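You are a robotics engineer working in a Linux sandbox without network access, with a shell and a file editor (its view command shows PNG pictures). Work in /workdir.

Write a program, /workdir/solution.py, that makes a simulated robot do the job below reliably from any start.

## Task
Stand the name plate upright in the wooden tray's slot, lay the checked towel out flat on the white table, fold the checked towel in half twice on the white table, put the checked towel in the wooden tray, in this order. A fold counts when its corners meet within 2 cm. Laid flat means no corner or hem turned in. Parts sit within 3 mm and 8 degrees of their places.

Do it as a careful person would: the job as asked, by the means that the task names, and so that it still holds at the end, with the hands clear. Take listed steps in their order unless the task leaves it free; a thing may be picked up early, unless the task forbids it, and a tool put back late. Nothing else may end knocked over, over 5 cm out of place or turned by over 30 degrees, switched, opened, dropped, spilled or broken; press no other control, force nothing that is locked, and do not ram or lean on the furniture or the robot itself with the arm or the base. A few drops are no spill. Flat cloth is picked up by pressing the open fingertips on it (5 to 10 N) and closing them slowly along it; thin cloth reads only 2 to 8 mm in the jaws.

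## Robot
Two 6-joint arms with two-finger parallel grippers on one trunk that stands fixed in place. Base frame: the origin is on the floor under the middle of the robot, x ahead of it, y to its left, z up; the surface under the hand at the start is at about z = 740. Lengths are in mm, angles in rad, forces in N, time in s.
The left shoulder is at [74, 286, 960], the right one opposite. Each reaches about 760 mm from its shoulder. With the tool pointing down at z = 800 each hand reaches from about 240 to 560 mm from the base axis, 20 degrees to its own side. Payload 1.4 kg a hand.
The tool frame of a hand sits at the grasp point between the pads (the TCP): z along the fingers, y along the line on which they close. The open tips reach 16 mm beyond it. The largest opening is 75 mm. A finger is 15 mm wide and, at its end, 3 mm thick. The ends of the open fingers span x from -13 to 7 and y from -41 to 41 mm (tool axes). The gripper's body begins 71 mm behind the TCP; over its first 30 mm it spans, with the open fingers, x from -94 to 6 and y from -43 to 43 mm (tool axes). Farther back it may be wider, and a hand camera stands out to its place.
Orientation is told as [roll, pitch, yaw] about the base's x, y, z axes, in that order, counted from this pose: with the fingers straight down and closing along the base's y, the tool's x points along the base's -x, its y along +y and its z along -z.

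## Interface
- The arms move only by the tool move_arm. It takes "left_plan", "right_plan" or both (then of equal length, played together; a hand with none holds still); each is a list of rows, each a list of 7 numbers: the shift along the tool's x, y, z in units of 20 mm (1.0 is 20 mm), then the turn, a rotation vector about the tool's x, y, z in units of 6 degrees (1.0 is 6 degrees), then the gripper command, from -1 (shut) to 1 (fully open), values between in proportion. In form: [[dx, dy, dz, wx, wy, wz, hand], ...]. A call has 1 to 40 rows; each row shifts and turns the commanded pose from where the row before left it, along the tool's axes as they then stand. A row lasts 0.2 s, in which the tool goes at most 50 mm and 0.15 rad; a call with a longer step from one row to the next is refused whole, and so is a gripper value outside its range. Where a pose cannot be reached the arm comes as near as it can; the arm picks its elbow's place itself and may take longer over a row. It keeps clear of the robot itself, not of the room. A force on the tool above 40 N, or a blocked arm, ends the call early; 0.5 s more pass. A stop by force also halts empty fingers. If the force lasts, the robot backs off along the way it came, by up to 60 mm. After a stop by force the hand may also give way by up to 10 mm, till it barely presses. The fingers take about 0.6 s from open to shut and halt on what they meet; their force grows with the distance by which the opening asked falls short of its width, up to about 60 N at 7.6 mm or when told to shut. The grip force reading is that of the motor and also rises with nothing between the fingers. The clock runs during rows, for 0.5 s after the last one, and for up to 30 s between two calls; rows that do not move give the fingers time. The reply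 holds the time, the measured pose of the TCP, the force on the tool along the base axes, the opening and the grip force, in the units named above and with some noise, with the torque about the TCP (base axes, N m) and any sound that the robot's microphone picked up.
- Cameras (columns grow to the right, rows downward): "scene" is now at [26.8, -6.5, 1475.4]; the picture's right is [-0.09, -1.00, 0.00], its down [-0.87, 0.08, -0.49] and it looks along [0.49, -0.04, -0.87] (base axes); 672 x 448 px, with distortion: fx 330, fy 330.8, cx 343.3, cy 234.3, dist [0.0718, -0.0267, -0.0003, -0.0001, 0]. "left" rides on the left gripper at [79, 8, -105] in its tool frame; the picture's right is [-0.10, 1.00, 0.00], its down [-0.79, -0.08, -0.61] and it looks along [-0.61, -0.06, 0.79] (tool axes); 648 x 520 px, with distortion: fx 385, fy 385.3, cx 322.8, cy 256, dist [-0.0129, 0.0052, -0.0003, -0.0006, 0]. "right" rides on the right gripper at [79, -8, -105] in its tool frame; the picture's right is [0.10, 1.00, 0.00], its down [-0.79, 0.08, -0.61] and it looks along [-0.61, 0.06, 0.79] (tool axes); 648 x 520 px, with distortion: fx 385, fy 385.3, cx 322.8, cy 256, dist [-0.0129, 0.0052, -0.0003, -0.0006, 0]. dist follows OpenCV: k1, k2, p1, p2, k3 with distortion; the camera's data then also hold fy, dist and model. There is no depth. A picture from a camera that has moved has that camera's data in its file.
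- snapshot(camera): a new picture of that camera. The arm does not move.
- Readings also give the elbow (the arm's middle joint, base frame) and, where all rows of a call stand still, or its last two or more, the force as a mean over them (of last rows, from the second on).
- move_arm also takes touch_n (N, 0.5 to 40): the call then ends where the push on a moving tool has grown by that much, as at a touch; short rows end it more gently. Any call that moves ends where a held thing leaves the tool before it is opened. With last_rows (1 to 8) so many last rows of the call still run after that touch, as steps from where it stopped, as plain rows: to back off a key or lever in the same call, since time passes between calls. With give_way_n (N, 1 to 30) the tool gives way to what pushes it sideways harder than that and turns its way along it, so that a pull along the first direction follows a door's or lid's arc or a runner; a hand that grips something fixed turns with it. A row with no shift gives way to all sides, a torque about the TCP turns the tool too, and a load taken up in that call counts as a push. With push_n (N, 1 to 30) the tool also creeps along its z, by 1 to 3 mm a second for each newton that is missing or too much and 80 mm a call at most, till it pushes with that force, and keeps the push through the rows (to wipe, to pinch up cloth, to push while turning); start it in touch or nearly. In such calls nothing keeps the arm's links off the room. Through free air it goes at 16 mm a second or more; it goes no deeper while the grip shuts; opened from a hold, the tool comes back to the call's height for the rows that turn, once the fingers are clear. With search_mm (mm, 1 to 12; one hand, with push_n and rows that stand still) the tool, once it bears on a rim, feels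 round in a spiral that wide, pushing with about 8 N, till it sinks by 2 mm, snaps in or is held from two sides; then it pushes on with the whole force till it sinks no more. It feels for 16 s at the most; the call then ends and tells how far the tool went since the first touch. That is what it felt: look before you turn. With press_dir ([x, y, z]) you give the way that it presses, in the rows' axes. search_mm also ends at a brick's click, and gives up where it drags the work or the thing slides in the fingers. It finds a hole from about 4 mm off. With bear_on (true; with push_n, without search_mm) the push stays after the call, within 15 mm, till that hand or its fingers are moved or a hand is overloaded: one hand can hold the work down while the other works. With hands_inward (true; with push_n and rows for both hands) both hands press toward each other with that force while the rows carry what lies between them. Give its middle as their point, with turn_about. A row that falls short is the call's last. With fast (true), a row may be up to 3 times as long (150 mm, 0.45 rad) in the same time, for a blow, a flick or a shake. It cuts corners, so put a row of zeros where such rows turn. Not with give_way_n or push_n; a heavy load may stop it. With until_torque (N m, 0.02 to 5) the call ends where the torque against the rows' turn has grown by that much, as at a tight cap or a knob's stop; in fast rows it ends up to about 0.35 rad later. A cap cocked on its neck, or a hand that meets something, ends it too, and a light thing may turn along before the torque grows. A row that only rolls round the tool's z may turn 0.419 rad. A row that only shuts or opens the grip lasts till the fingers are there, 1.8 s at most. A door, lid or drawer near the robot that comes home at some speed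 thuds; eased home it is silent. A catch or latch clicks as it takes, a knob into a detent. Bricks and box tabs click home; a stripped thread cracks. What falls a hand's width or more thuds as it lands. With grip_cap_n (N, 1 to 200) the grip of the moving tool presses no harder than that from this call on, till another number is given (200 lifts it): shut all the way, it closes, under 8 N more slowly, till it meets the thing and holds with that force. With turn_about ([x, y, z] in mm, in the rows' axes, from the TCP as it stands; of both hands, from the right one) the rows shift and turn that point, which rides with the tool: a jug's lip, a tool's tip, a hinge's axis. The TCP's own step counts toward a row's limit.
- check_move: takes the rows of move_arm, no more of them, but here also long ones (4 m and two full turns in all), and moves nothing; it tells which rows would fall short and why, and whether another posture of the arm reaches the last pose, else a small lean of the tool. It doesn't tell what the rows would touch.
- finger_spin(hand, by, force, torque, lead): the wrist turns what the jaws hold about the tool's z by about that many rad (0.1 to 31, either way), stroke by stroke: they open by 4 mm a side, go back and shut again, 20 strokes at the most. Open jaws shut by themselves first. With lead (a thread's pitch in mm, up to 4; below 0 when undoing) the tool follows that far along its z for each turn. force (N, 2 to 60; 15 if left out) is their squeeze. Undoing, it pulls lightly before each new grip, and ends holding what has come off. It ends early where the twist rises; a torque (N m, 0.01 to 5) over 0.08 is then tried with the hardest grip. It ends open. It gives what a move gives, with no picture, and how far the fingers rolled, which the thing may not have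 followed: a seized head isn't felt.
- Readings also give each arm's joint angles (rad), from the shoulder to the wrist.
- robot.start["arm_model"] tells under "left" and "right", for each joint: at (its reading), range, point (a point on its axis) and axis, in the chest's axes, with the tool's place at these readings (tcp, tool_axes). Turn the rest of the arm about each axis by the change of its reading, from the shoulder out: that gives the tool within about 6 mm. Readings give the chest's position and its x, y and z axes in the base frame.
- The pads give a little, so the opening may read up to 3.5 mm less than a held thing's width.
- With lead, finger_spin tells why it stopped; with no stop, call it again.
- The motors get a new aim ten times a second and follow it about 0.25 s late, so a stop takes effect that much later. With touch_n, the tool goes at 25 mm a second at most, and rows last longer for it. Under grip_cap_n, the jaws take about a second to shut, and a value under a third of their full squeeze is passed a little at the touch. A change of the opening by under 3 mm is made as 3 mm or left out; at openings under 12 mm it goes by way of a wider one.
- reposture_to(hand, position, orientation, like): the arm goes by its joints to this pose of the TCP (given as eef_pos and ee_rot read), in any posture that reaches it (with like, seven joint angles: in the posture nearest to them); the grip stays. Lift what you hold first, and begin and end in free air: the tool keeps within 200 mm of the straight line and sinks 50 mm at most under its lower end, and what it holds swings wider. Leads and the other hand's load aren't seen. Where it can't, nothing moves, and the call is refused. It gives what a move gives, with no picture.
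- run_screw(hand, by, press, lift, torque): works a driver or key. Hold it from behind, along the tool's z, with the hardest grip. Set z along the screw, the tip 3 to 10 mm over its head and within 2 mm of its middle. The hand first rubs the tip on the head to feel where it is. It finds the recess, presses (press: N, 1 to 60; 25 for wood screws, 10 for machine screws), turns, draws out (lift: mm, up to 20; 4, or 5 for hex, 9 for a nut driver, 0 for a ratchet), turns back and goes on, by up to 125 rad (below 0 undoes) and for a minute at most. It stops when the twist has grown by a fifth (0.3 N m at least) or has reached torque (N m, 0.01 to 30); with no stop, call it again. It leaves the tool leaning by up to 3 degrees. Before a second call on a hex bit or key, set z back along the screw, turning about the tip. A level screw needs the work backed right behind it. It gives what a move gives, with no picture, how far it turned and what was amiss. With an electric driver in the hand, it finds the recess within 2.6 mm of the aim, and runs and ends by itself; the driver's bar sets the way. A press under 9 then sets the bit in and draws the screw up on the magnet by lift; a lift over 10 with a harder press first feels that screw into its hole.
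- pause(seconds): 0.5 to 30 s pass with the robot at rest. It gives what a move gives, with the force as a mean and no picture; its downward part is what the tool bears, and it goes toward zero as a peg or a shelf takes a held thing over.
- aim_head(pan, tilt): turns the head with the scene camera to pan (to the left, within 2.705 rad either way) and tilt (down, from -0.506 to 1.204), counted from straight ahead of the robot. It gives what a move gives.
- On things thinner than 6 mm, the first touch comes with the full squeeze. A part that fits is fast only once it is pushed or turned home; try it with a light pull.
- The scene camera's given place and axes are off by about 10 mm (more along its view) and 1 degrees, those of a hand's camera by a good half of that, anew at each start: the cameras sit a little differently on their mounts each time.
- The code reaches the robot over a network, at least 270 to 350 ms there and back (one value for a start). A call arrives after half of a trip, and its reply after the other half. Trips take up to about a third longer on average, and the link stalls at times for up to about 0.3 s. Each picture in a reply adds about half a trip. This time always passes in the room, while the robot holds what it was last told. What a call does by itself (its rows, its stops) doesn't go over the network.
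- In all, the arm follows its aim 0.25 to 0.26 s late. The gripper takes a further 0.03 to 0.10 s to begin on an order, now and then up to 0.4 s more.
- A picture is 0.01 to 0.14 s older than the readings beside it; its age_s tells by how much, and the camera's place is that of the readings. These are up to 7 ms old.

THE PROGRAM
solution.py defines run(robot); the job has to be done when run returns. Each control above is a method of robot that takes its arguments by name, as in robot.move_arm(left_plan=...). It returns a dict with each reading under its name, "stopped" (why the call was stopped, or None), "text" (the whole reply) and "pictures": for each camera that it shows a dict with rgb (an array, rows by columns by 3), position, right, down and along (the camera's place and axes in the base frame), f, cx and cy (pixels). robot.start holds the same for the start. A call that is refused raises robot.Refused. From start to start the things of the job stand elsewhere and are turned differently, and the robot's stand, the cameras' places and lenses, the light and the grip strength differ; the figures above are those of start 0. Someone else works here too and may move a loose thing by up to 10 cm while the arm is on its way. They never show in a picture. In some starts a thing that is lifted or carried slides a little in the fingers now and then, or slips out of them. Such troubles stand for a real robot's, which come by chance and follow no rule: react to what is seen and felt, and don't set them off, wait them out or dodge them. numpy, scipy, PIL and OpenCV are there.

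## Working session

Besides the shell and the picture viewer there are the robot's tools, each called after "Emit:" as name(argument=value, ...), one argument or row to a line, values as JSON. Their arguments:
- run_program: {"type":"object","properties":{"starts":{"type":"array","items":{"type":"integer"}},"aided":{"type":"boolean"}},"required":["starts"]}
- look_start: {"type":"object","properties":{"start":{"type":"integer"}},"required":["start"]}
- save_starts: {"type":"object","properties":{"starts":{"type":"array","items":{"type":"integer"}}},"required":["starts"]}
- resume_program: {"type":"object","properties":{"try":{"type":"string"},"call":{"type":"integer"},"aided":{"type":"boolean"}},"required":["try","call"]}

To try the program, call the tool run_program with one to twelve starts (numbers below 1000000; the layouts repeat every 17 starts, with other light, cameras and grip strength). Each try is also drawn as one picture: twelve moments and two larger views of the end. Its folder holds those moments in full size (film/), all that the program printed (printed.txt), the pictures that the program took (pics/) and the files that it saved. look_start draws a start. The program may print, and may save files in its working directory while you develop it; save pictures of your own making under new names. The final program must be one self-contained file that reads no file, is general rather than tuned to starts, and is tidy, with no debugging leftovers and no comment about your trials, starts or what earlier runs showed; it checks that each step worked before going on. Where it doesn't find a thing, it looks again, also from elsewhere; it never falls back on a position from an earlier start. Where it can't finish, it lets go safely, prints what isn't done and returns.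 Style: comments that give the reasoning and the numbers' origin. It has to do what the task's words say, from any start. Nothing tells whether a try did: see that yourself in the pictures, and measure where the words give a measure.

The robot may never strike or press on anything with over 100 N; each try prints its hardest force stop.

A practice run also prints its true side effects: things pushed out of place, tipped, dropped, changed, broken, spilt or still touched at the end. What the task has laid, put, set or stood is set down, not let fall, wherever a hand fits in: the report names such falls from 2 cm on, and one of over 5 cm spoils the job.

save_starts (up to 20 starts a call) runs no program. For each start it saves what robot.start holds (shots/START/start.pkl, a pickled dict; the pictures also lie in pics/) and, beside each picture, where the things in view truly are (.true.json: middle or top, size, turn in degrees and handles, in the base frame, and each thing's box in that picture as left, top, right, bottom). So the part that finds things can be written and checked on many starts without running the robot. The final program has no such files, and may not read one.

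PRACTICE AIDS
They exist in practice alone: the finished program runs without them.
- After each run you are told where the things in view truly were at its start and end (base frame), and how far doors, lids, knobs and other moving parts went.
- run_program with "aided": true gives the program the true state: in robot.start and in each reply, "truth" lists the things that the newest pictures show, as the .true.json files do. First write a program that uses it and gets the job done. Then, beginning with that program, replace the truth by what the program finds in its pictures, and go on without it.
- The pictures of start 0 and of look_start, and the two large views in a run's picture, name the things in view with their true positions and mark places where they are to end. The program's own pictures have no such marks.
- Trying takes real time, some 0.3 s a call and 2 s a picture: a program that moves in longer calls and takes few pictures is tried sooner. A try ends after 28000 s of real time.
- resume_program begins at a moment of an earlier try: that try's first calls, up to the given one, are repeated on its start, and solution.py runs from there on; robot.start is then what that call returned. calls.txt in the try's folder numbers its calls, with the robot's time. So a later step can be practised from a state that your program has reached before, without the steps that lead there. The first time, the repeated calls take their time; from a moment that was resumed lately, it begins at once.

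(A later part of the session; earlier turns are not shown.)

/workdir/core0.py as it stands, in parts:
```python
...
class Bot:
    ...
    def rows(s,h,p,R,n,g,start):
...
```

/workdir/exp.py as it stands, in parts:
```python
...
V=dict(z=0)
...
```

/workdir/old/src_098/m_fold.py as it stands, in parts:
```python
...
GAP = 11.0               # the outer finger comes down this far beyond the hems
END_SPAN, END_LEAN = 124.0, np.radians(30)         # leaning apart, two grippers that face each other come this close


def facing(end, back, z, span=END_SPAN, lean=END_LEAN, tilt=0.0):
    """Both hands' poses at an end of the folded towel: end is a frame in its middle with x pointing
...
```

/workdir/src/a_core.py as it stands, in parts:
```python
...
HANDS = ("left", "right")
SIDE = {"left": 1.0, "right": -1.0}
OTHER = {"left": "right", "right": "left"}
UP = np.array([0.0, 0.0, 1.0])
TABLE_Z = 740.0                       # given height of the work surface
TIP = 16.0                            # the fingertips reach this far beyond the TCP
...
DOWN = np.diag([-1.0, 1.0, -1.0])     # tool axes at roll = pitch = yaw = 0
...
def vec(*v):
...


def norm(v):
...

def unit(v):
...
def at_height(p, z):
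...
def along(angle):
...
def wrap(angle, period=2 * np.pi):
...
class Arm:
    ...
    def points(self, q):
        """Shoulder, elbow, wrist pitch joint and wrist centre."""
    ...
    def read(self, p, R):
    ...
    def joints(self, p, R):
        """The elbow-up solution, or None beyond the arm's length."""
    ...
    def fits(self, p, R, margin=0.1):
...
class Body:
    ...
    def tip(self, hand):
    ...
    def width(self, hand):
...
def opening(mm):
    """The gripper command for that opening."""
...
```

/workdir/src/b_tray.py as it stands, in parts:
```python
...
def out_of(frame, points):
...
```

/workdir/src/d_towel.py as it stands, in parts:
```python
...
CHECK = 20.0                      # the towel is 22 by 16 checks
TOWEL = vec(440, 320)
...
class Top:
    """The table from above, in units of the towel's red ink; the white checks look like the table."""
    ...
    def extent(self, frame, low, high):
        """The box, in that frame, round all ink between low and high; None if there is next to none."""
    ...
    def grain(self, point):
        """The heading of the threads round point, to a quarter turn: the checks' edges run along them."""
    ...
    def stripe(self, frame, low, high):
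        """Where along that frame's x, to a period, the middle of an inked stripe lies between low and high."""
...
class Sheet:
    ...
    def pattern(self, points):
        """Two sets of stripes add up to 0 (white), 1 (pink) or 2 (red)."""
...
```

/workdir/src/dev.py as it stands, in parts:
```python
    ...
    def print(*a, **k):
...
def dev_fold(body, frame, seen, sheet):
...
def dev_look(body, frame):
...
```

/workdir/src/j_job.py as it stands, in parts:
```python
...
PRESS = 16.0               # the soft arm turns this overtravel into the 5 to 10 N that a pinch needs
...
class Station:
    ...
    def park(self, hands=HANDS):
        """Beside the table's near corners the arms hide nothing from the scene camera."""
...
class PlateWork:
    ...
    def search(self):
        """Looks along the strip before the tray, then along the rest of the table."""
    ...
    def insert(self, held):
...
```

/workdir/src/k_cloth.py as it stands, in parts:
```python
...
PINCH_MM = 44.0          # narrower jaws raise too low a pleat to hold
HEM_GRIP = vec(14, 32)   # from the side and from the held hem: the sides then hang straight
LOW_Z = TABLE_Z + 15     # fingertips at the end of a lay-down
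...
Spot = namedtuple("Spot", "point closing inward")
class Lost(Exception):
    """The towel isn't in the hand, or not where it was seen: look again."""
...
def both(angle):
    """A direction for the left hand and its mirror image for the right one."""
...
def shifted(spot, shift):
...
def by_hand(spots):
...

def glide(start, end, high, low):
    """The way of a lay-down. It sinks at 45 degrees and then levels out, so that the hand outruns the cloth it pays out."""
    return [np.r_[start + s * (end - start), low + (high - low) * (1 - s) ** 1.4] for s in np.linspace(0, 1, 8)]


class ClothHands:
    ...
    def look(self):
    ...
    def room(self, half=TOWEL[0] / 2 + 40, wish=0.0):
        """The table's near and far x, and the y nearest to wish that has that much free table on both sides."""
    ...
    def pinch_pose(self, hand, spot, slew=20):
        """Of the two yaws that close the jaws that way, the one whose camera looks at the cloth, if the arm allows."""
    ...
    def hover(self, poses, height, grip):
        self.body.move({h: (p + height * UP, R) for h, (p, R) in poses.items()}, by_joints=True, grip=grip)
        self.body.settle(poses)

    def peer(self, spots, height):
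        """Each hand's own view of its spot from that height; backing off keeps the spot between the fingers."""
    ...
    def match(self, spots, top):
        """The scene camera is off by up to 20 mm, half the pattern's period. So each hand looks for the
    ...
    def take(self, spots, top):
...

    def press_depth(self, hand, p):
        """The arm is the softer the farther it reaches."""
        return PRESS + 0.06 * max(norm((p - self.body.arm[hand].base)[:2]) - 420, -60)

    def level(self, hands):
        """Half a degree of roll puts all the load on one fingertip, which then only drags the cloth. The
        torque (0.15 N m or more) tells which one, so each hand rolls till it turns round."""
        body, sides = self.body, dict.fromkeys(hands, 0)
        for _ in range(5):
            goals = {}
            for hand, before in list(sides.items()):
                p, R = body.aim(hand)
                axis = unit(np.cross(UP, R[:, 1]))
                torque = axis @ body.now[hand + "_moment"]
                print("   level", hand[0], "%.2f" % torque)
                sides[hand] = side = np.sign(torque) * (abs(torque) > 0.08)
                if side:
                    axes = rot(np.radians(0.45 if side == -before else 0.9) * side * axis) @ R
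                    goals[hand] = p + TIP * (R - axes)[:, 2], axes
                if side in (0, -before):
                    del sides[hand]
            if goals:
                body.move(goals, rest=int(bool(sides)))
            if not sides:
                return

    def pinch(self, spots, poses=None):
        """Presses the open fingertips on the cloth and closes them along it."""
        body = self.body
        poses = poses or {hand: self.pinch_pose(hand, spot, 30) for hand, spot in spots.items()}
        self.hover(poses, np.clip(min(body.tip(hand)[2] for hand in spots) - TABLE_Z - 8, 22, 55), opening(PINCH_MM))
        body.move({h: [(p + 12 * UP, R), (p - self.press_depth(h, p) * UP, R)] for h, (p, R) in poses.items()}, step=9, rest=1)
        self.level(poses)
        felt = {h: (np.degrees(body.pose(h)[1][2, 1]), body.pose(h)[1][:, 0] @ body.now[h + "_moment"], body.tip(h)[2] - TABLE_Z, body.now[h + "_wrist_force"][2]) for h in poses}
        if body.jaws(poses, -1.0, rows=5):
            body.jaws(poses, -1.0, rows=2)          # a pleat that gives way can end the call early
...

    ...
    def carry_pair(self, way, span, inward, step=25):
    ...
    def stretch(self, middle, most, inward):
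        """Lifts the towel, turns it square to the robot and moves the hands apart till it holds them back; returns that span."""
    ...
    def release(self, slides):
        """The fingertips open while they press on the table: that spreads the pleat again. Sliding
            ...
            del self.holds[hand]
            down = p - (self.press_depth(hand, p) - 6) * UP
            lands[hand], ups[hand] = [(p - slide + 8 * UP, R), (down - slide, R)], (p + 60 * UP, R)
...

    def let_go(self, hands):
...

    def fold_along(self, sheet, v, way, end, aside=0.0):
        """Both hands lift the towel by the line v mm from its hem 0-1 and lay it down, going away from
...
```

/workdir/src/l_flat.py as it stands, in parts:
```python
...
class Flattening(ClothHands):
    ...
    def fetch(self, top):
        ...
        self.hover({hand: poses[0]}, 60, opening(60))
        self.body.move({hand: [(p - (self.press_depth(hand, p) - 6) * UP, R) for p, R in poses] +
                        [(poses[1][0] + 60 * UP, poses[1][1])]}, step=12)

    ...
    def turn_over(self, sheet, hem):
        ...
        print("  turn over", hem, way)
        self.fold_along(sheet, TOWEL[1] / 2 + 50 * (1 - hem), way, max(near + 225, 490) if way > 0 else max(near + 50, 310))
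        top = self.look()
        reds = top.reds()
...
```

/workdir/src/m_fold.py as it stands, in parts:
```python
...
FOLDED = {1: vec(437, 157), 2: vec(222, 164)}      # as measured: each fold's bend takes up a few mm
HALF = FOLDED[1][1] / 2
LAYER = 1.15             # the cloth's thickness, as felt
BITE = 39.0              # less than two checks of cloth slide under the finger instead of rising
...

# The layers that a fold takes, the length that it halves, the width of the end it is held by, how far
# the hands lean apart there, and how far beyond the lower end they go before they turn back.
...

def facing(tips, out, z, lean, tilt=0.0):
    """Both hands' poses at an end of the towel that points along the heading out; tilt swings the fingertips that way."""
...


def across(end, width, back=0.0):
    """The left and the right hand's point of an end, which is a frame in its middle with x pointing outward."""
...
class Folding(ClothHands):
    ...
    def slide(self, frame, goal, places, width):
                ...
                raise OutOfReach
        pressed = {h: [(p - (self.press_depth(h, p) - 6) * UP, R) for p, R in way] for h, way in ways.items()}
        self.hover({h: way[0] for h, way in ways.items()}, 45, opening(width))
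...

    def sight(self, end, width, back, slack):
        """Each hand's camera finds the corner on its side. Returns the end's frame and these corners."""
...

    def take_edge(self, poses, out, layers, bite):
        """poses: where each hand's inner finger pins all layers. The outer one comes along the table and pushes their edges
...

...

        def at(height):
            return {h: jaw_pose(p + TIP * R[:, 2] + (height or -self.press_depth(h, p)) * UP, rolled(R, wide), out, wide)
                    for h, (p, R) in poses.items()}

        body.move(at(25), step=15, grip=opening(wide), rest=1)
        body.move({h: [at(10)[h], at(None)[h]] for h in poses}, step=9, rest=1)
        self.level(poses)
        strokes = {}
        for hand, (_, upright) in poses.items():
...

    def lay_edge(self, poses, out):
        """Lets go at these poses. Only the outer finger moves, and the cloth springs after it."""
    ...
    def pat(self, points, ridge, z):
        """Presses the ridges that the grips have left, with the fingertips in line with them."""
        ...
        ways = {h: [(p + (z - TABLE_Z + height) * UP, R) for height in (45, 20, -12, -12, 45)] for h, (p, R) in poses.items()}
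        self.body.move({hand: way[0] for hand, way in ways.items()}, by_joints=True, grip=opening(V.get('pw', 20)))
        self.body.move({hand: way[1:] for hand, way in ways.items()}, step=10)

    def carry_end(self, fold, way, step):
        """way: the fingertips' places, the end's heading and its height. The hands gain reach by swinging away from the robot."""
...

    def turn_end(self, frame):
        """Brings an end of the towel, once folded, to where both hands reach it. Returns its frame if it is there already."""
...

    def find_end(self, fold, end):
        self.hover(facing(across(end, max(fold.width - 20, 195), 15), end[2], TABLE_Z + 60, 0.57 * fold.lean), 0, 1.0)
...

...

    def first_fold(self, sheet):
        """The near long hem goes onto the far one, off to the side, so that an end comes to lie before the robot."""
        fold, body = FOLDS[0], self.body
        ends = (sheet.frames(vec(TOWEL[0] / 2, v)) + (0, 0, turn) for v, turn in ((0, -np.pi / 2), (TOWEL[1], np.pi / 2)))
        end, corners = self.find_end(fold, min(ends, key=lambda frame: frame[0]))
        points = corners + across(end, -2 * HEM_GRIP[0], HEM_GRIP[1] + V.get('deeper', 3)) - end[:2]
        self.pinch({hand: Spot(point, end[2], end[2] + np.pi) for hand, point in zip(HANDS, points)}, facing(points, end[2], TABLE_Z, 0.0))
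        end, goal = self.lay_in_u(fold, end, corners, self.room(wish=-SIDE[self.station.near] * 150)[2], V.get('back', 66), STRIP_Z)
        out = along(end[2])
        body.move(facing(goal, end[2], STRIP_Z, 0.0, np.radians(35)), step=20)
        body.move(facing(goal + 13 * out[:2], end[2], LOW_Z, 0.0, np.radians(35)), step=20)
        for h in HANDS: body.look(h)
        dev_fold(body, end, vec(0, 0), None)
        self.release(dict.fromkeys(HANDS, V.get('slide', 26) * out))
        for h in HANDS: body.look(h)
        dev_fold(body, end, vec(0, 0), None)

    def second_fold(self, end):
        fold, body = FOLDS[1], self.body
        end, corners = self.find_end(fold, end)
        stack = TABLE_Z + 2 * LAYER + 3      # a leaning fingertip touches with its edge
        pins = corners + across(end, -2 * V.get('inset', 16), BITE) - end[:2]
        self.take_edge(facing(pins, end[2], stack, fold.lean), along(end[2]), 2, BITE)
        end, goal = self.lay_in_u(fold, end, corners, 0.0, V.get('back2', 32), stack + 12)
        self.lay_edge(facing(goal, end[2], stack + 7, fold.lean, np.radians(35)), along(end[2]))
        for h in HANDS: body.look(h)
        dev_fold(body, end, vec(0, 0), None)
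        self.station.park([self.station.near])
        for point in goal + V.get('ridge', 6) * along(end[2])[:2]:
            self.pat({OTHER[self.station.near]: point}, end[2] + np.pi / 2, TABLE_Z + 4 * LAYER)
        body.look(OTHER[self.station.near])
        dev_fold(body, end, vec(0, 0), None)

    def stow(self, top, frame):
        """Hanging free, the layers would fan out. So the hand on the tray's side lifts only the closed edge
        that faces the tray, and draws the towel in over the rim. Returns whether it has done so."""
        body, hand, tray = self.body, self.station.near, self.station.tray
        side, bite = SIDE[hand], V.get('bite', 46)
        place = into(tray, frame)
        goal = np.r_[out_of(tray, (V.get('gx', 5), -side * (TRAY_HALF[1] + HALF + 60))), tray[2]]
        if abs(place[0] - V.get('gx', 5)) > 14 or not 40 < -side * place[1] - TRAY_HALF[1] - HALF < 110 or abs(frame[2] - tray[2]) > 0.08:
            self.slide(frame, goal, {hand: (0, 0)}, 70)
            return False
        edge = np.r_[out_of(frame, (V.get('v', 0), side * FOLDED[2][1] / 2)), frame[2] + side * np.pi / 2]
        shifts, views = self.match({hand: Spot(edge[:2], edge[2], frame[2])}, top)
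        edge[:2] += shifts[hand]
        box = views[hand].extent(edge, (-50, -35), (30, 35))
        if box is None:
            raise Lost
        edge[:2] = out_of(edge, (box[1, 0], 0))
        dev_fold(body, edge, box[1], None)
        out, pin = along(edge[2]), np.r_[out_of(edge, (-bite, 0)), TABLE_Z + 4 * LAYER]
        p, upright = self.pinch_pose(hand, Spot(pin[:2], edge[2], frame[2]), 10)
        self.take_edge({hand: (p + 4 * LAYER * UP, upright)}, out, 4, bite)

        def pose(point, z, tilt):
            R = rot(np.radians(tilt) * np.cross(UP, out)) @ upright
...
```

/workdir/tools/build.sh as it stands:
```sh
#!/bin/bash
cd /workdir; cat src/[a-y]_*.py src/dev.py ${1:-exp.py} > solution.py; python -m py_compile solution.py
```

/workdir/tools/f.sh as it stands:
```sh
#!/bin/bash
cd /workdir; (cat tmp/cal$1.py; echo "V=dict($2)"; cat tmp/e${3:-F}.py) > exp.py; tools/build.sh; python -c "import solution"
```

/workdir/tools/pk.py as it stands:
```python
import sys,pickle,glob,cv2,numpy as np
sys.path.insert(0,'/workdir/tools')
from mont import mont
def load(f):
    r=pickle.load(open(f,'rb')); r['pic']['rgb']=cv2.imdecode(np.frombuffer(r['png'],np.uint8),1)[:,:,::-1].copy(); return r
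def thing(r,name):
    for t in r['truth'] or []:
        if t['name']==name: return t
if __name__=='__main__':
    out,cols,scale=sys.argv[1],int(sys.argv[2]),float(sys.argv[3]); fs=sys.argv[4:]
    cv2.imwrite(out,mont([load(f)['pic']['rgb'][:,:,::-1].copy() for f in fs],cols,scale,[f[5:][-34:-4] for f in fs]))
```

```bash
cd /workdir; python - <<'E'
s=open('src/k_cloth.py').read()
a=s.index('    def pinch(self'); b=s.index('        felt = ')
s=s[:a]+'''    def press(self, poses, tolerance):
        """Presses the open fingertips down at these poses. The joints' friction sets them off by some mm;
        if that is too much along the line on which they close, they try once more."""
        body, misses = self.body, dict.fromkeys(poses, 0.0)
        for _ in range(2):
            body.move({h: [(p - misses[h] * R[:, 1] + height * UP, R) for height in (12, -self.press_depth(h, p))]
                       for h, (p, R) in poses.items()}, step=9, rest=1)
            misses = {h: (body.pose(h)[0] - p) @ unit(R[:, 1] * (1, 1, 0)) for h, (p, R) in poses.items()}
            print("   miss", np.array(list(misses.values())))
            if max(map(abs, misses.values())) < tolerance:
                break
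        self.level(poses)

    def pinch(self, spots, tolerance=8):
        """Presses the open fingertips on the cloth and closes them along it."""
        body = self.body
        poses = {hand: self.pinch_pose(hand, spot, 30) for hand, spot in spots.items()}
        self.hover(poses, np.clip(min(body.tip(hand)[2] for hand in spots) - TABLE_Z - 8, 22, 55), opening(PINCH_MM))
        self.press(poses, tolerance)
'''+s[b:]
a=s.index('    def fold_along')
s=s[:a]+'''    def lay_doubled(self, hanging, span, way, end, aside=0.0):
        """Both hands lift the towel by the line they hold and lay it down, going away from the robot (way = 1) or toward it,
        with that line at x = end. The part that leads ends underneath. The hems first brush along the table, which sweeps them back."""
        y, run = self.room(wish=aside)[2], vec(way, 0)
        span = self.stretch(vec(450, y, TABLE_Z + hanging + 25), span, both(-90))
        start = vec(end, y) - (hanging + 20) * run
        brush = at_height(np.clip(start - V.get('brush', 120) * run, (240, -np.inf), (self.room()[1] - 60, np.inf)), TABLE_Z + hanging - 10)
        self.carry_pair([brush + 25 * UP, brush] + glide(start, vec(end, y), TABLE_Z + hanging - 45, LOW_Z), span, both(-90))
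        self.release(dict.fromkeys(HANDS, way * vec(PINCH_MM / 2, 0, 0)))
'''
s=s.replace('''def glide(''','''def line_spots(sheet, v, inset):
    """The two grips on the line that lies v mm from the hem 0-1; their jaws close across it, toward a larger v."""
    frames = sheet.frames(vec((inset, v), (TOWEL[0] - inset, v)))
    return by_hand(Spot(frame[:2], frame[2] + np.pi / 2, frame[2] + turn) for frame, turn in zip(frames, (0, np.pi)))


def glide(''')
open('src/k_cloth.py','w').write(s)

s=open('src/l_flat.py').read()
s=s.replace('''        self.fold_along(sheet, TOWEL[1] / 2 + 50 * (1 - hem), way, max(near + 225, 490) if way > 0 else max(near + 50, 310))
''','''        self.take(line_spots(sheet, TOWEL[1] / 2 + 50 * (1 - hem), HEM_GRIP[0]), sheet.top)
        self.lay_doubled(TOWEL[1] / 2 + 50, TOWEL[0] - 16, way, max(near + 225, 510) if way > 0 else max(near + 50, 310))
''')
open('src/l_flat.py','w').write(s)

s=open('src/m_fold.py').read()
s=s.replace('''        body.move({h: [at(10)[h], at(None)[h]] for h in poses}, step=9, rest=1)
        self.level(poses)
''','''        self.press(at(0), 2.5)
''').replace("(height or -self.press_depth(h, p)) * UP","height * UP")
a=s.index('    def first_fold'); b=s.index('    def second_fold')
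s=s[:a]+'''    def first_fold(self, sheet):
        """The hands lift the towel by its middle line. An old crease can draw a pleat a row aside, which would put the corners
        35 mm apart. So each hand counts the stripes on both flanks, and tries again farther in if they are uneven."""
        body, inset = self.body, V.get('inset1', 31)
        spots = line_spots(sheet, TOWEL[1] / 2, inset)
        inked = np.diff(sheet.pattern(vec((10, TOWEL[1] / 2 - 10), (10, TOWEL[1] / 2 + 10))))[0] * CHECK / 2

        def middle(close, spot, gathered):
            """How far the middle line lies from the spot, when that much cloth is drawn in from each side."""
            frame, sides = np.r_[spot.point, spot.closing], np.sort(np.sin(spot.inward - spot.closing) * vec(-10, 50))
            flanks = [close.stripe(frame, (x - 40, sides[0]), (x + 40, sides[1])) - inked + np.sign(x) * gathered
                      for x in (-40 - 1.75 * gathered, 40 + 1.75 * gathered)]
            print("   flanks", wrap(np.array(flanks), 40))
            return np.angle(np.exp(1j * np.pi * np.array(flanks) / CHECK).sum()) * CHECK / np.pi

        shifts, views = self.match(spots, sheet.top)
        spots, errors = {hand: shifted(spot, shifts[hand]) for hand, spot in spots.items()}, dict.fromkeys(HANDS, 0.0)
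        for move in (18, 18, -54, 0):
            spots = {h: shifted(spot, (middle(views[h], spot, 3) + 0.25 * errors[h]) * along(spot.closing)[:2]) for h, spot in spots.items()}
            self.pinch(spots, 2.5)
            spots = {hand: spot._replace(point=body.tip(hand)[:2]) for hand, spot in spots.items()}
            errors = {h: middle(Top(body.look(h), self.station.table, self.station.tray), spot, 20) for h, spot in spots.items()}
            print("   errors", errors)
            spots = {h: shifted(spot, move * along(spot.inward)[:2]) for h, spot in spots.items() if abs(errors[h]) > V.get('even', 6)}
            if not spots or not move:
                break
            self.let_go(list(spots))
            views = self.peer(spots, 30)
        span = norm(body.tip("left") - body.tip("right")) + 12
        self.lay_doubled(TOWEL[1] / 2, span, V.get('way', -1), V.get('end', max(self.room()[0] + 60, 340)), -SIDE[self.station.near] * V.get('aside', 150))

'''+s[b:]
open('src/m_fold.py','w').write(s)
E
tools/f.sh 57_5 "z=0,trace=1"
```

```text
(no output)
```

Emit:
resume_program(
  try="057_start5",
  call=123,
  aided=true,
)

```text
start 5: the program ran to its end; ended at 333 s after 26 calls; force stops 0; side effects: none; picture: runs/101_start5/film.png
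truly, at the start (base frame, mm): name plate middle [238.0, -357.0, 768.0], turned -58.0 degrees; checked towel middle [447.0, 238.0, 759.0], its own corners [[408.0, 245.0, 741.0], [339.0, 164.0, 770.0], [445.0, 144.0, 741.0], [608.0, 287.0, 741.0]], 30% lying open; white table top [480.0, -55.0, 740.0], turned -90.0 degrees; linen tray top [470.0, -420.0, 746.0], turned -90.0 degrees; wooden tray middle [461.0, -420.0, 755.0], turned -90.0 degrees
truly, at the end (base frame, mm): name plate middle [238.0, -357.0, 768.0], turned -58.0 degrees; checked towel middle [425.0, 153.0, 742.0], its own corners [[500.0, -65.0, 743.0], [499.0, -62.0, 741.0], [498.0, 371.0, 741.0], [501.0, 366.0, 743.0]], 52% lying open; white table top [480.0, -55.0, 740.0], turned -90.0 degrees; linen tray top [470.0, -420.0, 746.0], turned -90.0 degrees; wooden tray middle [461.0, -420.0, 755.0], turned -90.0 degrees
{'z': 0, 'trace': 1} #3 572,-216,0 258,-217,0 258,221,2 572,217,2 | 420,261,909 w74.9 419,-261,909 w74.9
#6 572,-216,0 258,-217,0 258,221,2 572,217,2 | 415,191,790 w74.9 422,-190,789 w74.9
   flanks [-1.9  3. ]
   flanks [-3.8  2.2]
#9 572,-216,0 258,-217,0 258,221,2 572,217,2 | 415,189,784 w44.1 420,-188,784 w43.7
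#10 572,-216,0 258,-217,0 258,221,2 572,217,2 | 419,187,757 w44.1 421,-188,756 w43.7
   miss [ 1.6 -5.7]
#11 569,-219,0 258,-217,0 258,221,2 572,217,2 | 419,186,757 w44.1 416,-189,755 w43.7
   miss [ 2.  -0.4]
#12 569,-219,0 258,-217,0 258,221,2 572,217,2 | 420,187,757 w44.1 416,-189,755 w43.7
#13 569,-219,0 258,-217,0 258,221,2 572,217,2 | 420,187,757 w44.1 417,-190,755 w43.7
#14 553,-219,0 277,-216,0 279,223,2 558,215,2 | 421,188,757 w2.0 418,-190,755 w2.3
#15 553,-218,0 279,-216,0 279,223,2 557,217,2 | 418,189,771 w2.0 418,-190,769 w2.3
#15 l 418,187 y-90 w2.0 c3 d142 r-0.2 M0.05 z1 F6
#15 r 419,-186 y90 w2.3 c0 d137 r1.0 M0.03 z2 F4
   flanks [0.3 2.5]
   flanks [-1.9  0.1]
   errors {'left': np.float64(1.421852556953673), 'right': np.float64(-0.8944915468552965)}
#18 448,-63,43 440,-64,43 453,371,42 470,364,43 | 449,332,940 w2.0 447,-35,938 w2.3
#19 447,-63,36 442,-61,35 450,376,40 465,369,42 | 450,343,940 w2.0 447,-43,934 w2.3
#20 454,-64,38 446,-62,37 446,375,40 463,369,42 | 450,344,940 w2.0 447,-44,936 w2.3
  span 389 lag 4
#21 483,-67,2 482,-64,0 476,374,0 479,368,2 | 342,342,772 w2.0 344,-44,768 w2.3
#22 482,-67,2 481,-64,0 477,372,0 481,367,2 | 341,342,757 w2.0 344,-44,758 w2.3
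#23 501,-65,2 499,-62,0 498,371,0 501,365,2 | 335,343,757 w52.3 334,-42,758 w52.3
#24 500,-65,2 499,-62,0 498,371,0 501,366,2 | 316,344,815 w52.3 321,-50,812 w52.3
#25 500,-65,2 499,-62,0 498,371,0 501,366,2 | 249,519,980 w52.3 250,-520,977 w52.3
#26 t333 FOLD [431. 155.] -91.0 [437. 157.] 44 true 219,71,2 216,70,0 -216,65,0 -211,68,2 gaps [3, 6, 431, 433, 436, 428]
```

```bash
cd /workdir; tail -2 runs/101_start5/calls.txt; tools/f.sh 57_5 "a=1,z=2,toward=90"
```

```text
148 332.7 s move_arm
149 333.0 s snapshot
```

Emit:
resume_program(
  try="101_start5",
  call=149,
  aided=true,
)

```text
start 5: the program ran to its end; ended at 376 s after 18 calls; force stops 0; side effects: linen towel is still touched; picture: runs/102_start5/film.png
truly, at the start (base frame, mm): name plate middle [238.0, -357.0, 768.0], turned -58.0 degrees; checked towel middle [447.0, 238.0, 759.0], its own corners [[408.0, 245.0, 741.0], [339.0, 164.0, 770.0], [445.0, 144.0, 741.0], [608.0, 287.0, 741.0]], 30% lying open; white table top [480.0, -55.0, 740.0], turned -90.0 degrees; linen tray top [470.0, -420.0, 746.0], turned -90.0 degrees; wooden tray middle [461.0, -420.0, 755.0], turned -90.0 degrees
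truly, at the end (base frame, mm): name plate middle [238.0, -357.0, 768.0], turned -58.0 degrees; checked towel middle [504.0, 131.0, 754.0], its own corners [[431.0, -28.0, 812.0], [430.0, -28.0, 817.0], [708.0, 225.0, 741.0], [706.0, 219.0, 743.0]], 45% lying open; white table top [480.0, -55.0, 740.0], turned -90.0 degrees; linen tray top [470.0, -420.0, 746.0], turned -90.0 degrees; wooden tray middle [461.0, -420.0, 755.0], turned -90.0 degrees
not done Lost('thin [3.9, 2.3]')
{'a': 1, 'z': 2, 'toward': 90} #2 t334 FOLD [430. 155.] -91.0 [437. 157.] 44 true 219,71,2 216,70,0 -216,65,0 -211,68,2 gaps [3, 6, 431, 433, 436, 428]
#8 t353 FOLD [505. 131.] -139.0 [433. 160.] 44 true 224,69,2 221,69,0 -217,59,0 -212,64,2 gaps [3, 7, 436, 438, 441, 433]
   end [ 3.7 -4.6] [ -3.  156.1] [-0.9 -3.9] [284.9  48.6] [384.6 -71.6]
   end [ 0.2 -0.1] [ -2.9 156.3] [ 1.  -0.8] [284.5  48.6] [384.5 -71.6]
#11 t359 FOLD [335. -12.] -141.0 [ -3. 156.] None true -1,74,2 -3,74,0 -442,47,0 -436,51,2 gaps [3, 7, 436, 438, 441, 433]
   miss [ 1.8 -3.8]
   miss [ 1.  -0.3]
#17 edge [('l', 3.9, array([  9.5, -13.9,  -0.7])), ('r', 5.1, array([1.7, 2.9, 0.2]))]
   grips [-37.7  32.8] [-42.1 -17.2] 104.55668201978517
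Lost second_fold:2111 lay_in_u:2051 carry_end:2028 thin [3.9, 2.3]
```

```bash
cd /workdir; cat > tmp/q4.py <<'E'
import sys,re; sys.path.insert(0,'/workdir/tools')
from off import *
b=body(0); rows=[]
def parse(l,h):
    m=re.search(r' %s n\d+ p\[([^\]]*)\] r\[([^\]]*)\] F\[([^\]]*)\] w([\d.]+)'%h,l)
    if not m: return None
    p=np.array(m.group(1).split(),float); R=Rotation.from_euler('xyz',np.array(m.group(2).split(),float),degrees=True).as_matrix()@DOWN
    return p,R,float(m.group(4)),np.array(m.group(3).split(),float)
for f in glob.glob('runs/05[27]_start*/log.txt'):
    L=open(f).read().split('\n')
    for n,l in enumerate(L):
        m=re.match(r'#\d+ ([lr]) -?\d+,-?\d+ y',l)
        if not m: continue
        h=m.group(1); hand={'l':'left','r':'right'}[h]
        seq=[x for x in (parse(q,h) for q in L[max(0,n-22):n]) if x]
        k=[i for i,x in enumerate(seq) if x[2]<12]
        op=[i for i in range(len(seq)-1) if 40<seq[i][2]<62 and seq[i][0][2]>772 and seq[i+1][0][2]<762 and seq[i+1][2]>40]
        if not op: continue
        i=op[-1]; j=[q for q in k if q>i]
        if not j: continue
        a,c=seq[i],seq[j[0]]; arm=b.arm[hand]; q=arm.joints(a[0],a[1]); pts=arm.points(q)
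        ta,tc=a[0]+TIP*a[1][:,2],c[0]+TIP*c[1][:,2]; rad_=along(q[0]); lat=along(q[0]+np.pi/2)
        rows.append([(ta-pts[2])@rad_,(ta-pts[3])@lat,(tc-ta)@rad_,(tc-ta)@lat,(ta-arm.base)@rad_])
r=np.array(rows); print(len(r))
for lo,hi in ((-99,-40),(-40,-20),(-20,0),(0,20),(20,40),(40,70),(70,150)):
    m=(r[:,0]>=lo)&(r[:,0]<hi); print('pitch',lo,hi,m.sum(),r[m].mean(0),r[m,2].std() if m.any() else '')
for lo,hi in ((-99,-35),(-35,-15),(-15,15),(15,35),(35,99)):
    m=(r[:,1]>=lo)&(r[:,1]<hi); print('side',lo,hi,m.sum(),r[m].mean(0),r[m,3].std() if m.any() else '')
E
python tmp/q4.py 2>&1 | tail -14
```

```text
0
Traceback (most recent call last):
  File "/workdir/tmp/q4.py", line 26, in <module>
    m=(r[:,0]>=lo)&(r[:,0]<hi); print('pitch',lo,hi,m.sum(),r[m].mean(0),r[m,2].std() if m.any() else '')
       ~^^^^^
IndexError: too many indices for array: array is 1-dimensional, but 2 were indexed
```

```bash
cd /workdir; grep -c real runs/05[27]_start*/log.txt runs/04*_start1/log.txt runs/038*/log.txt 2>/dev/null | head -30 | tr '\n' ' '; grep -n -B12 "#126 l" runs/057_start9/log.txt | cut -c1-220 | head -30; cat exp_cloth.py
```

```text
runs/052_start0/log.txt:0 runs/052_start1/log.txt:0 runs/052_start11/log.txt:0 runs/052_start13/log.txt:0 runs/052_start2/log.txt:0 runs/052_start3/log.txt:0 runs/052_start4/log.txt:0 runs/052_start5/log.txt:0 runs/052_start6/log.txt:0 runs/052_start7/log.txt:0 runs/052_start8/log.txt:0 runs/052_start9/log.txt:0 runs/057_start0/log.txt:0 runs/057_start1/log.txt:0 runs/057_start11/log.txt:0 runs/057_start13/log.txt:0 runs/057_start2/log.txt:0 runs/057_start3/log.txt:0 runs/057_start4/log.txt:0 runs/057_start5/log.txt:0 runs/057_start6/log.txt:0 runs/057_start7/log.txt:0 runs/057_start8/log.txt:0 runs/057_start9/log.txt:0 runs/040_start1/log.txt:0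 35-   offset [-4. 10.] 0.95 240
36-   offset [0. 2.] 0.96 70
37-   nick 2 0.86 0.92
38-   offset [-4. 10.] 0.96 240
39-   offset [2. 2.] 0.98 240
40-   offset [2. 2.] 0.98 70
41-   offset [0. 6.] 0.96 70
42-   level l 0.20
43-   level r -0.19
44-   level l 0.13
45-   level r 0.04
46-   level l -0.06
47:#126 l 406,181 y-90 w2.4 c2 d137 r-1.1 M-0.06 z1 F8
def run(robot):
    r=Spy(robot,False); s=Station(r); s.survey(); s.feel_table(); save_cal(s); f=Folding(s)
    try: f.run(); say('done',s.body.now['time'])
    except Exception as e: blame(e); say('not done', repr(e)); f.put_down()
LIMIT=520
```

```bash
cd /workdir; python - <<'E'
s=open('src/k_cloth.py').read()
a=s.index('    def press_depth'); b=s.index('    def level')
s=s[:a]+'''    def pressed(self, hand, p, R, less=0.0):
        """The aim that presses the fingertips down at that pose. The arm is the softer the farther it reaches. Fingertips
        that lie beyond the wrist would skid outward as it gives way, by about a fifth of that overhang."""
        arm = self.body.arm[hand]
        out = (p - arm.base) * (1, 1, 0)
        overhang = (p + TIP * R[:, 2] - arm.points(arm.joints(p, R))[2]) @ unit(out)
        return p - (PRESS - less + 0.06 * max(norm(out) - 420, -60)) * UP - 0.2 * max(overhang, 0) * unit(out), R

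'''+s[b:]
s=s.replace('''            body.move({h: [(p - misses[h] * R[:, 1] + height * UP, R) for height in (12, -self.press_depth(h, p))]
                       for h, (p, R) in poses.items()}, step=9, rest=1)
''','''            aims = {h: (p - misses[h] * R[:, 1], R) for h, (p, R) in poses.items()}
            body.move({h: [(p + 12 * UP, R), (p + 3 * UP, R), self.pressed(h, p, R)] for h, (p, R) in aims.items()}, step=10, rest=1)
''')
s=s.replace("down = p - (self.press_depth(hand, p) - 6) * UP","down = self.pressed(hand, p, R, 6)[0]")
open('src/k_cloth.py','w').write(s)
s=open('src/l_flat.py').read()
s=s.replace('''[(p - (self.press_depth(hand, p) - 6) * UP, R) for p, R in poses] +
                        [(poses''','''[self.pressed(hand, *pose, 6) for pose in poses] + [(poses''')
open('src/l_flat.py','w').write(s)
s=open('src/m_fold.py').read()
s=s.replace("[(p - (self.press_depth(h, p) - 6) * UP, R) for p, R in way]","[self.pressed(h, *pose, 6) for pose in way]")
a=s.index('# The layers that a fold'); b=s.index('def facing')
s=s[:a]+'''END_SPAN, END_LEAN = 124.0, np.radians(30)         # leaning apart, two grippers that face each other come this close


'''+s[b:]
s=s.replace("def facing(tips, out, z, lean, tilt=0.0):","def facing(tips, out, z, tilt=0.0, lean=END_LEAN):")
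a=s.index('    def sight('); b=s.index('    def take_edge')
s=s[:a]+'''    def sight(self, end, back, slack):
        """Each hand's camera finds the corner on its side. Returns the end's frame, and where the fingertips hold it."""
        views = {hand: Top(self.body.look(hand), self.station.table, self.station.tray) for hand in HANDS}
        for reach in (slack, 18):
            turns = [wrap(close.grain(point) - end[2], np.pi / 2) for point, close in zip(across(end, 100, 25), views.values())]
            end, corners = end + (0, 0, np.mean(turns)), []
            for hand, close in views.items():
                sides = np.sort(-SIDE[hand] * vec(HALF - 45 - reach / 2, HALF + reach + 8))
                box = close.extent(end, (-back, sides[0]), (reach + 8, sides[1]))
                if box is None:
                    raise Lost
                corners.append(vec(box[1, 0], box[int(SIDE[hand] < 0), 1]))
            shift, run, corners = np.mean(corners, 0), corners[1] - corners[0], out_of(end, corners)
            print("   end", shift, run, np.degrees(turns), *corners)
            if np.abs(shift).max() > reach + 4 or abs(run[0]) > 25 or abs(run[1] - 2 * HALF) > 25:
                raise Lost
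            end = np.r_[corners.mean(0), end[2]]
        dev_fold(self.body, end, run, None)
        return end, corners + across(end, END_SPAN - 2 * HALF) - end[:2]

'''+s[b:]
a=s.index('    def carry_end'); b=s.index('    def turn_end')
s=s[:a]+'''    def carry_end(self, way, step):
        """way: the fingertips' places, the end's heading and its height. The hands gain reach by swinging away from the robot."""
        body, goals = self.body, []
        for place in way:
            options = (facing(*place, -tilt) for tilt in np.radians(np.arange(0, 70, 5)))
            goals.append(next((poses for poses in options if all(body.arm[h].fits(*poses[h]) for h in HANDS)), None))
        if None in goals or body.move({h: [poses[h] for poses in goals] for h in HANDS}, step=step):
            raise Lost("carry_end %s" % (None in goals))
        print("   w", [body.width(hand) for hand in HANDS])
        if min(body.width(hand) for hand in HANDS) < 0.5:
            raise Lost

'''+s[b:]
a=s.index('    def find_end'); b=s.index('    def first_fold')
s=s[:a]+s[b:]
a=s.index('    def second_fold'); b=s.index('    def stow')
s=s[:a]+'''    def second_fold(self, end):
        """Both hands hang the towel by one end and lay it down in a U, so that the held end lands the way it lay."""
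        body, near, far_hand = self.body, self.room()[0], OTHER[self.station.near]
        self.hover(facing(across(end, 195, 15), end[2], TABLE_Z + 60, 0.0, np.radians(17)), 0, 1.0)
        end, holds = self.sight(end, 70, 30)
        out, stack = along(end[2]), TABLE_Z + 2 * LAYER + 3      # a leaning fingertip touches with its edge
        tips = holds - BITE * out[:2]
        self.take_edge(facing(tips, end[2], stack), out, 2, BITE)
        self.carry_end([(tips, end[2], stack + 20), (tips - 20 * out[:2], end[2], stack + 70)], 12)
        square, hanging = end[2] + wrap(np.pi - end[2]), FOLDED[1][0] - BITE
        start, top, high = max(near + 15, 250), TABLE_Z + hanging + 25, TABLE_Z + 170

        def at(x, z):
            return across(vec(x, 0, square), END_SPAN), square, z

        def arc(goal, out, angles):
            return [(goal + (at(far, 0)[0] - goal) * (1 - np.sin(a)), out, stack + 12 + (high - stack - 12) * np.cos(a) ** 1.3)
                    for a in np.radians(angles)]

        self.carry_end([at(430, 950), at(410, top), at(start, top)], 20)
        # The hands outrun what they pay out, so the lower half is dragged straight by about 50 mm.
        end, far = vec(start + 50, 0, square), start + 355
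        self.carry_end([at(start + s * (far - start), top - 15 - (top - 15 - high) * s ** 1.5) for s in np.linspace(0, 1, 10)], 15)
        dev_look(body, vec(0, 0, 0))
        self.carry_end(arc(across(end, END_SPAN, BITE), square, (13, 26, 39, 50)), 15)
        end, holds = self.sight(end, 60, 40)
        out = along(end[2])
        goal = holds + out_of(vec(0, 0, end[2]), (-V.get('short', 32), V.get('bias', 0)))
        self.carry_end(arc(goal, end[2], (62, 74, 90)), 15)
        self.lay_edge(facing(goal, end[2], stack + 7, np.radians(35)), out)
        for h in HANDS: body.look(h)
        dev_fold(body, end, vec(0, 0), None)
        self.station.park([self.station.near])
        for point in across(np.r_[goal.mean(0), end[2]], 90, -V.get('ridge', 6)):
            self.pat({far_hand: point}, end[2] + np.pi / 2, TABLE_Z + 4 * LAYER)
        body.look(far_hand)
        dev_fold(body, end, vec(0, 0), None)

'''+s[b:]
s=s.replace("opening(V.get('pw', 20))","opening(V.get('pw', 36))")
open('src/m_fold.py','w').write(s)
E
grep -n press_depth src/*.py; tools/f.sh 57_5 "a=1,z=2,toward=140"; sed -n 150,160p runs/102_start5/calls.txt
```

```text
150 334.5 s pause
151 334.8 s snapshot
152 340.2 s move_arm
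153 342.7 s move_arm
154 346.5 s move_arm
155 348.7 s move_arm
156 352.7 s move_arm
157 353.0 s snapshot
158 359.2 s move_arm
159 359.5 s snapshot
160 360.1 s snapshot
```

Emit:
resume_program(
  try="102_start5",
  call=157,
  aided=true,
)

```text
start 5: the program ran to its end; ended at 431 s after 33 calls; force stops 0; side effects: none; picture: runs/103_start5/film.png
truly, at the start (base frame, mm): name plate middle [238.0, -357.0, 768.0], turned -58.0 degrees; checked towel middle [447.0, 238.0, 759.0], its own corners [[408.0, 245.0, 741.0], [339.0, 164.0, 770.0], [445.0, 144.0, 741.0], [608.0, 287.0, 741.0]], 30% lying open; white table top [480.0, -55.0, 740.0], turned -90.0 degrees; linen tray top [470.0, -420.0, 746.0], turned -90.0 degrees; wooden tray middle [461.0, -420.0, 755.0], turned -90.0 degrees
truly, at the end (base frame, mm): name plate middle [238.0, -357.0, 768.0], turned -58.0 degrees; checked towel middle [391.0, 0.0, 745.0], its own corners [[282.0, -72.0, 741.0], [290.0, -63.0, 743.0], [274.0, -43.0, 741.0], [296.0, -77.0, 742.0]], 26% lying open; white table top [480.0, -55.0, 740.0], turned -90.0 degrees; linen tray top [470.0, -420.0, 746.0], turned -90.0 degrees; wooden tray middle [461.0, -420.0, 755.0], turned -90.0 degrees
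{'a': 1, 'z': 2, 'toward': 140} #2 t354 FOLD [505. 131.] -139.0 [433. 160.] 44 true 224,69,2 221,69,0 -217,60,0 -212,64,2 gaps [3, 7, 436, 438, 441, 433]
   end [ 3.9 -5. ] [ -4.  156.1] [-1.2 -3.7] [284.2  48.5] [384.6 -71.1]
   end [ 0.2 -0.2] [ -4.2 156.4] [ 0.7 -0.7] [283.8  48.7] [384.4 -71.1]
#5 t361 FOLD [334. -11.] -141.0 [ -4. 156.] None true -1,75,2 -4,74,0 -442,46,0 -437,51,2 gaps [3, 7, 436, 438, 441, 433]
   miss [-2.8 -4.5]
   miss [-0.4  0.5]
#12 edge [('l', 2.7, array([-3.4,  3.7, -1.1])), ('r', 3.9, array([-2.9,  5.1,  0.5]))]
   w [2.7, 3.9]
   w [2.3, 3.5]
   w [2.3, 3.5]
#16 t393 FOLD [0. 0.] 0.0 [0. 0.] None true 595,-74,175 596,-66,172 280,-48,0 302,-80,0 gaps [8, 38, 341, 360, 361, 340]
   w [2.3, 3.5]
   end [15.2 -3.4] [ -0.7 161.9] [-8.  -2.1] [291.9  85.4] [278.4 -76. ]
   end [-0.8  0. ] [ -2.7 162.4] [-2.1  2.3] [291.6  85.6] [280.3 -76.4]
#19 t397 FOLD [286.   5.] -185.0 [ -3. 162.] None true -117,72,103 -117,64,100 1,52,0 -23,82,0 gaps [8, 38, 140, 155, 158, 138]
   w [2.3, 3.5]
   laid [array([-0.9, -0.6,  4.8]), array([0.8, 6.3, 5.1])]
#25 t407 FOLD [286.   5.] -185.0 [0. 0.] None true -10,78,2 -14,69,3 5,52,0 -19,83,1 gaps [9, 39, 9, 26, 31, 14]
#31 t425 FOLD [286.   5.] -185.0 [0. 0.] None true -2,76,0 -9,67,2 7,48,0 -17,80,1 gaps [12, 40, 14, 25, 30, 15]
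#33 t430 FOLD [395.   3.] -2.0 [228. 175.] 20 true -109,-78,0 -102,-69,2 -118,-49,0 -95,-82,1 gaps [12, 40, 14, 25, 30, 15]
```

```bash
cd /workdir; python tools/pk.py tmp/a.png 3 0.75 runs/103_start5/s016_scene.pkl runs/103_start5/s018_left.pkl runs/103_start5/s019_right.pkl runs/103_start5/s033_scene.pkl runs/103_start5/s024_left.pkl runs/103_start5/s025_right.pkl && echo ok
```

```text
ok
```

View /workdir/tmp/a.png

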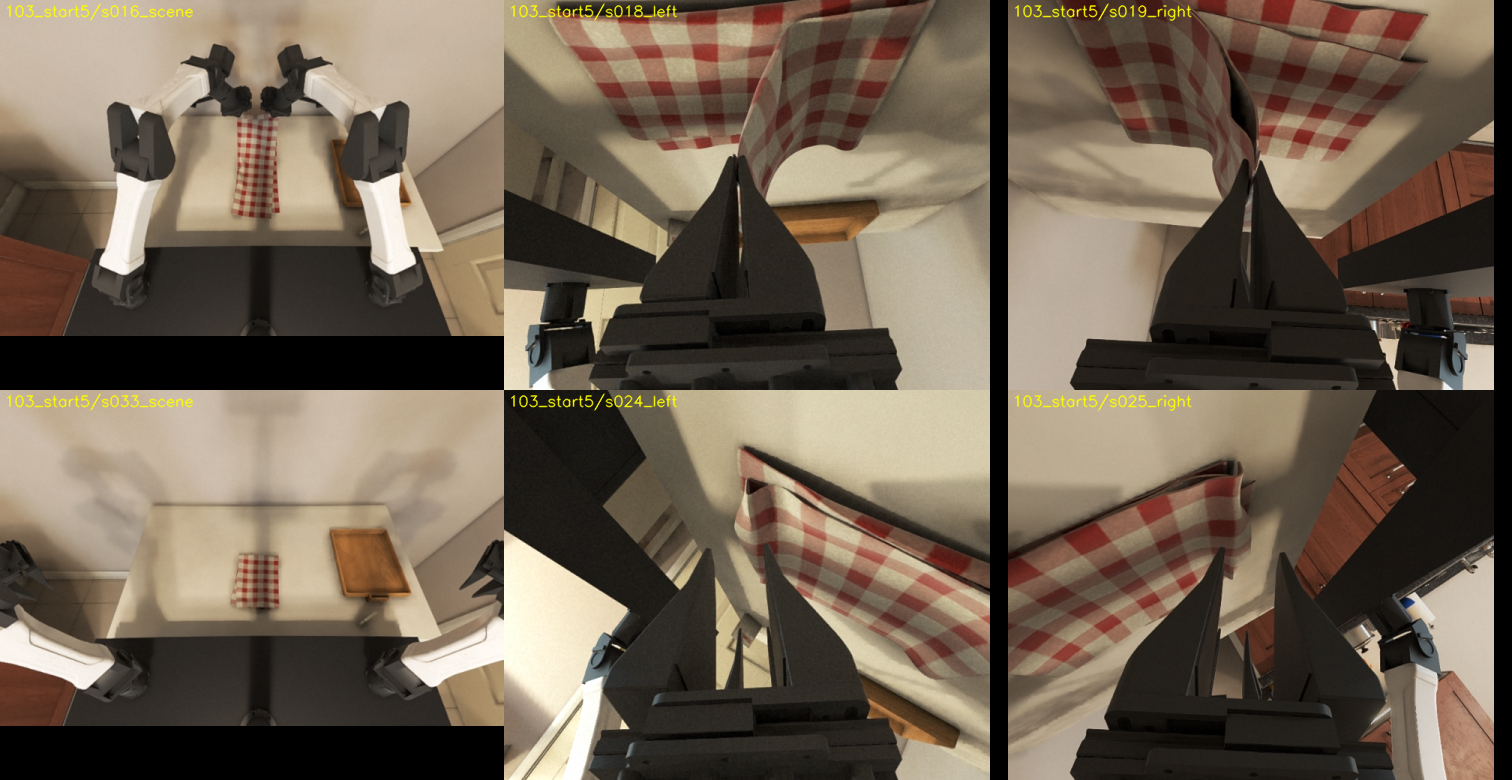

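```bash
cd /workdir; for r in 056 058 059 060 061 062 063 064 065 066 070 074 076 085 087 088 089 090; do for d in runs/${r}_start*; do echo "== $d $(grep -m1 '^V=' $d/solution.py | tail -1) $(grep '^V=' $d/solution.py | tail -1)"; grep -h "FOLD\|gaps" $d/log.txt | tail -3 | sed 's/.*true//' | cut -c1-130; done; done
```

```text
== runs/056_start4  
 204,79,0 184,83,2 -231,75,2 -228,71,0 gaps [20, 5, 433, 416, 436, 413]
 -106,55,0 -58,31,0 -117,62,0 -116,48,0 gaps [53, 14, 12, 66, 13, 60]
 123,-43,6 86,-5,6 124,-73,6 125,-48,8 gaps [53, 25, 5, 77, 30, 58]
== runs/058_start5  
 -217,-72,1 -216,-69,0 217,-63,0 212,-69,2 gaps [3, 8, 430, 434, 435, 429]
== runs/059_start5  
 -217,-72,1 -216,-69,0 217,-63,0 212,-69,2 gaps [3, 8, 430, 434, 435, 429]
 63,-56,0 21,-92,0 142,20,0 52,-78,11 gaps [55, 134, 26, 165, 110, 35]
== runs/060_start5  
 -217,-72,1 -216,-69,0 217,-63,0 212,-69,2 gaps [3, 8, 430, 434, 435, 429]
== runs/061_start5 V=dict(jaws=44) V=dict(jaws=44)
 -217,-72,1 -216,-69,0 217,-63,0 212,-69,2 gaps [3, 8, 430, 434, 435, 429]
 94,-83,0 110,-71,0 86,-71,3 90,-66,7 gaps [19, 7, 19, 24, 15, 21]
== runs/062_start5 V=dict(jaws=67,regrip=[(26,18,-4),(26,-36,-4)]) V=dict(jaws=67,regrip=[(26,18,-4),(26,-36,-4)])
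 -217,-72,1 -216,-69,0 217,-63,0 212,-69,2 gaps [3, 8, 430, 434, 435, 429]
 81,-76,1 121,-46,0 92,-63,0 91,-71,3 gaps [49, 8, 10, 33, 17, 39]
== runs/063_start5 V=dict(jaws=44) V=dict(jaws=44)
 -217,-72,1 -216,-69,0 217,-63,0 212,-69,2 gaps [3, 8, 430, 434, 435, 429]
 103,-74,0 117,-62,0 92,-66,4 94,-62,7 gaps [17, 5, 15, 24, 13, 23]
== runs/064_start5 V=dict(jaws=50,off=0) V=dict(jaws=50,off=0)
 -217,-72,1 -216,-69,0 217,-63,0 212,-69,2 gaps [3, 8, 430, 434, 435, 429]
 -64,95,0 21,-3,0 -145,-61,0 -83,91,1 gaps [131, 165, 19, 177, 177, 141]
== runs/065_start5 V=dict(jaws=44,way=1,steep=[(0,232),(10,200),(60,150),(110,100),(160,55),(200,25),(215,15)],step=12,rp=0.3) V=dict(jaws=44,way=1,steep=[(0,232),(10,200),(60,150),(110,100),(160,55),(200,25),(215,15)],step=12,rp=0.3)
 -217,-72,1 -216,-69,0 217,-63,0 212,-69,2 gaps [3, 8, 430, 434, 435, 429]
 101,69,0 108,38,0 63,51,0 14,38,0 gaps [31, 50, 91, 46, 41, 94]
== runs/066_start5 V=dict(steep=[(0,232),(45,195),(75,160),(215,16)]) V=dict(steep=[(0,232),(45,195),(75,160),(215,16)])
 -217,-72,1 -216,-69,0 217,-63,0 212,-69,2 gaps [3, 8, 430, 434, 435, 429]
 85,-81,0 118,-65,0 89,-68,3 91,-66,7 gaps [37, 4, 17, 29, 13, 27]
== runs/070_start5 V=dict(bite=24) V=dict(bite=24)
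 110,-59,3 103,-60,5 110,-66,0 105,-72,0 gaps [7, 7, 14, 10, 7, 13]
== runs/074_start5 V=dict(folds=1) V=dict(folds=1)
 -425,-81,1 -424,-77,0 -14,-37,59 -17,-51,68 gaps [4, 16, 414, 416, 417, 413]
 -4,78,1 -5,74,0 -169,7,161 -159,39,169 gaps [4, 34, 232, 239, 240, 231]
 98,66,1 98,63,0 38,29,19 34,19,19 gaps [3, 11, 81, 70, 72, 79]
== runs/076_start5 V=dict(v=55,bite=23) V=dict(v=55,bite=23)
 -32,66,65 -31,62,63 -434,65,0 -430,71,2 gaps [4, 7, 402, 407, 407, 403]
 -151,-41,164 -152,-37,160 1,-60,0 -3,-67,2 gaps [5, 8, 220, 222, 225, 218]
 -109,75,14 -94,64,26 -113,45,0 -109,52,1 gaps [21, 8, 26, 37, 34, 31]
== runs/085_start5 V=dict() V=dict()
 307,138,0 299,133,0 550,98,154 536,97,160 gaps [9, 15, 282, 296, 290, 288]
 307,138,1 299,132,0 357,158,9 344,157,18 gaps [10, 15, 44, 64, 54, 54]
 -117,58,0 -124,53,0 -77,83,0 -87,83,1 gaps [9, 10, 38, 56, 46, 48]
== runs/087_start5 V=dict() V=dict()
 294,80,0 282,71,0 553,74,183 551,79,186 gaps [15, 6, 317, 327, 317, 327]
 294,80,0 282,71,0 305,75,8 304,80,12 gaps [15, 6, 15, 24, 14, 26]
 -104,75,1 -116,66,0 -95,72,3 -117,77,8 gaps [15, 23, 14, 22, 9, 13]
== runs/088_start5 V=dict(tilt=35,z=752,dx=-5,k=1,W=24) V=dict(tilt=35,z=752,dx=-5,k=1,W=24)
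 289,77,0 278,69,0 299,72,8 302,77,13 gaps [13, 7, 18, 22, 13, 28]
 287,79,0 274,70,0 274,72,3 274,78,14 gaps [15, 12, 19, 3, 15, 16]
 287,80,0 275,71,0 268,72,0 271,79,3 gaps [15, 8, 16, 7, 20, 9]
== runs/089_start5 V=dict(x0=240,x1=620) V=dict(x0=240,x1=620)
 313,82,0 304,75,0 343,78,10 345,84,15 gaps [11, 8, 35, 40, 31, 44]
 313,85,0 304,77,1 321,80,3 321,88,12 gaps [12, 12, 14, 17, 9, 23]
 -113,74,0 -121,66,1 -104,69,3 -105,77,12 gaps [12, 12, 14, 17, 9, 23]
== runs/090_start5 V=dict(x=337) V=dict(x=337)
 313,85,1 304,77,0 315,79,3 316,89,3 gaps [12, 10, 5, 11, 6, 17]
 313,84,1 304,77,0 315,79,3 316,89,5 gaps [11, 10, 7, 11, 5, 17]
 313,85,1 304,78,0 315,80,3 317,90,5 gaps [11, 10, 7, 11, 5, 18]
```

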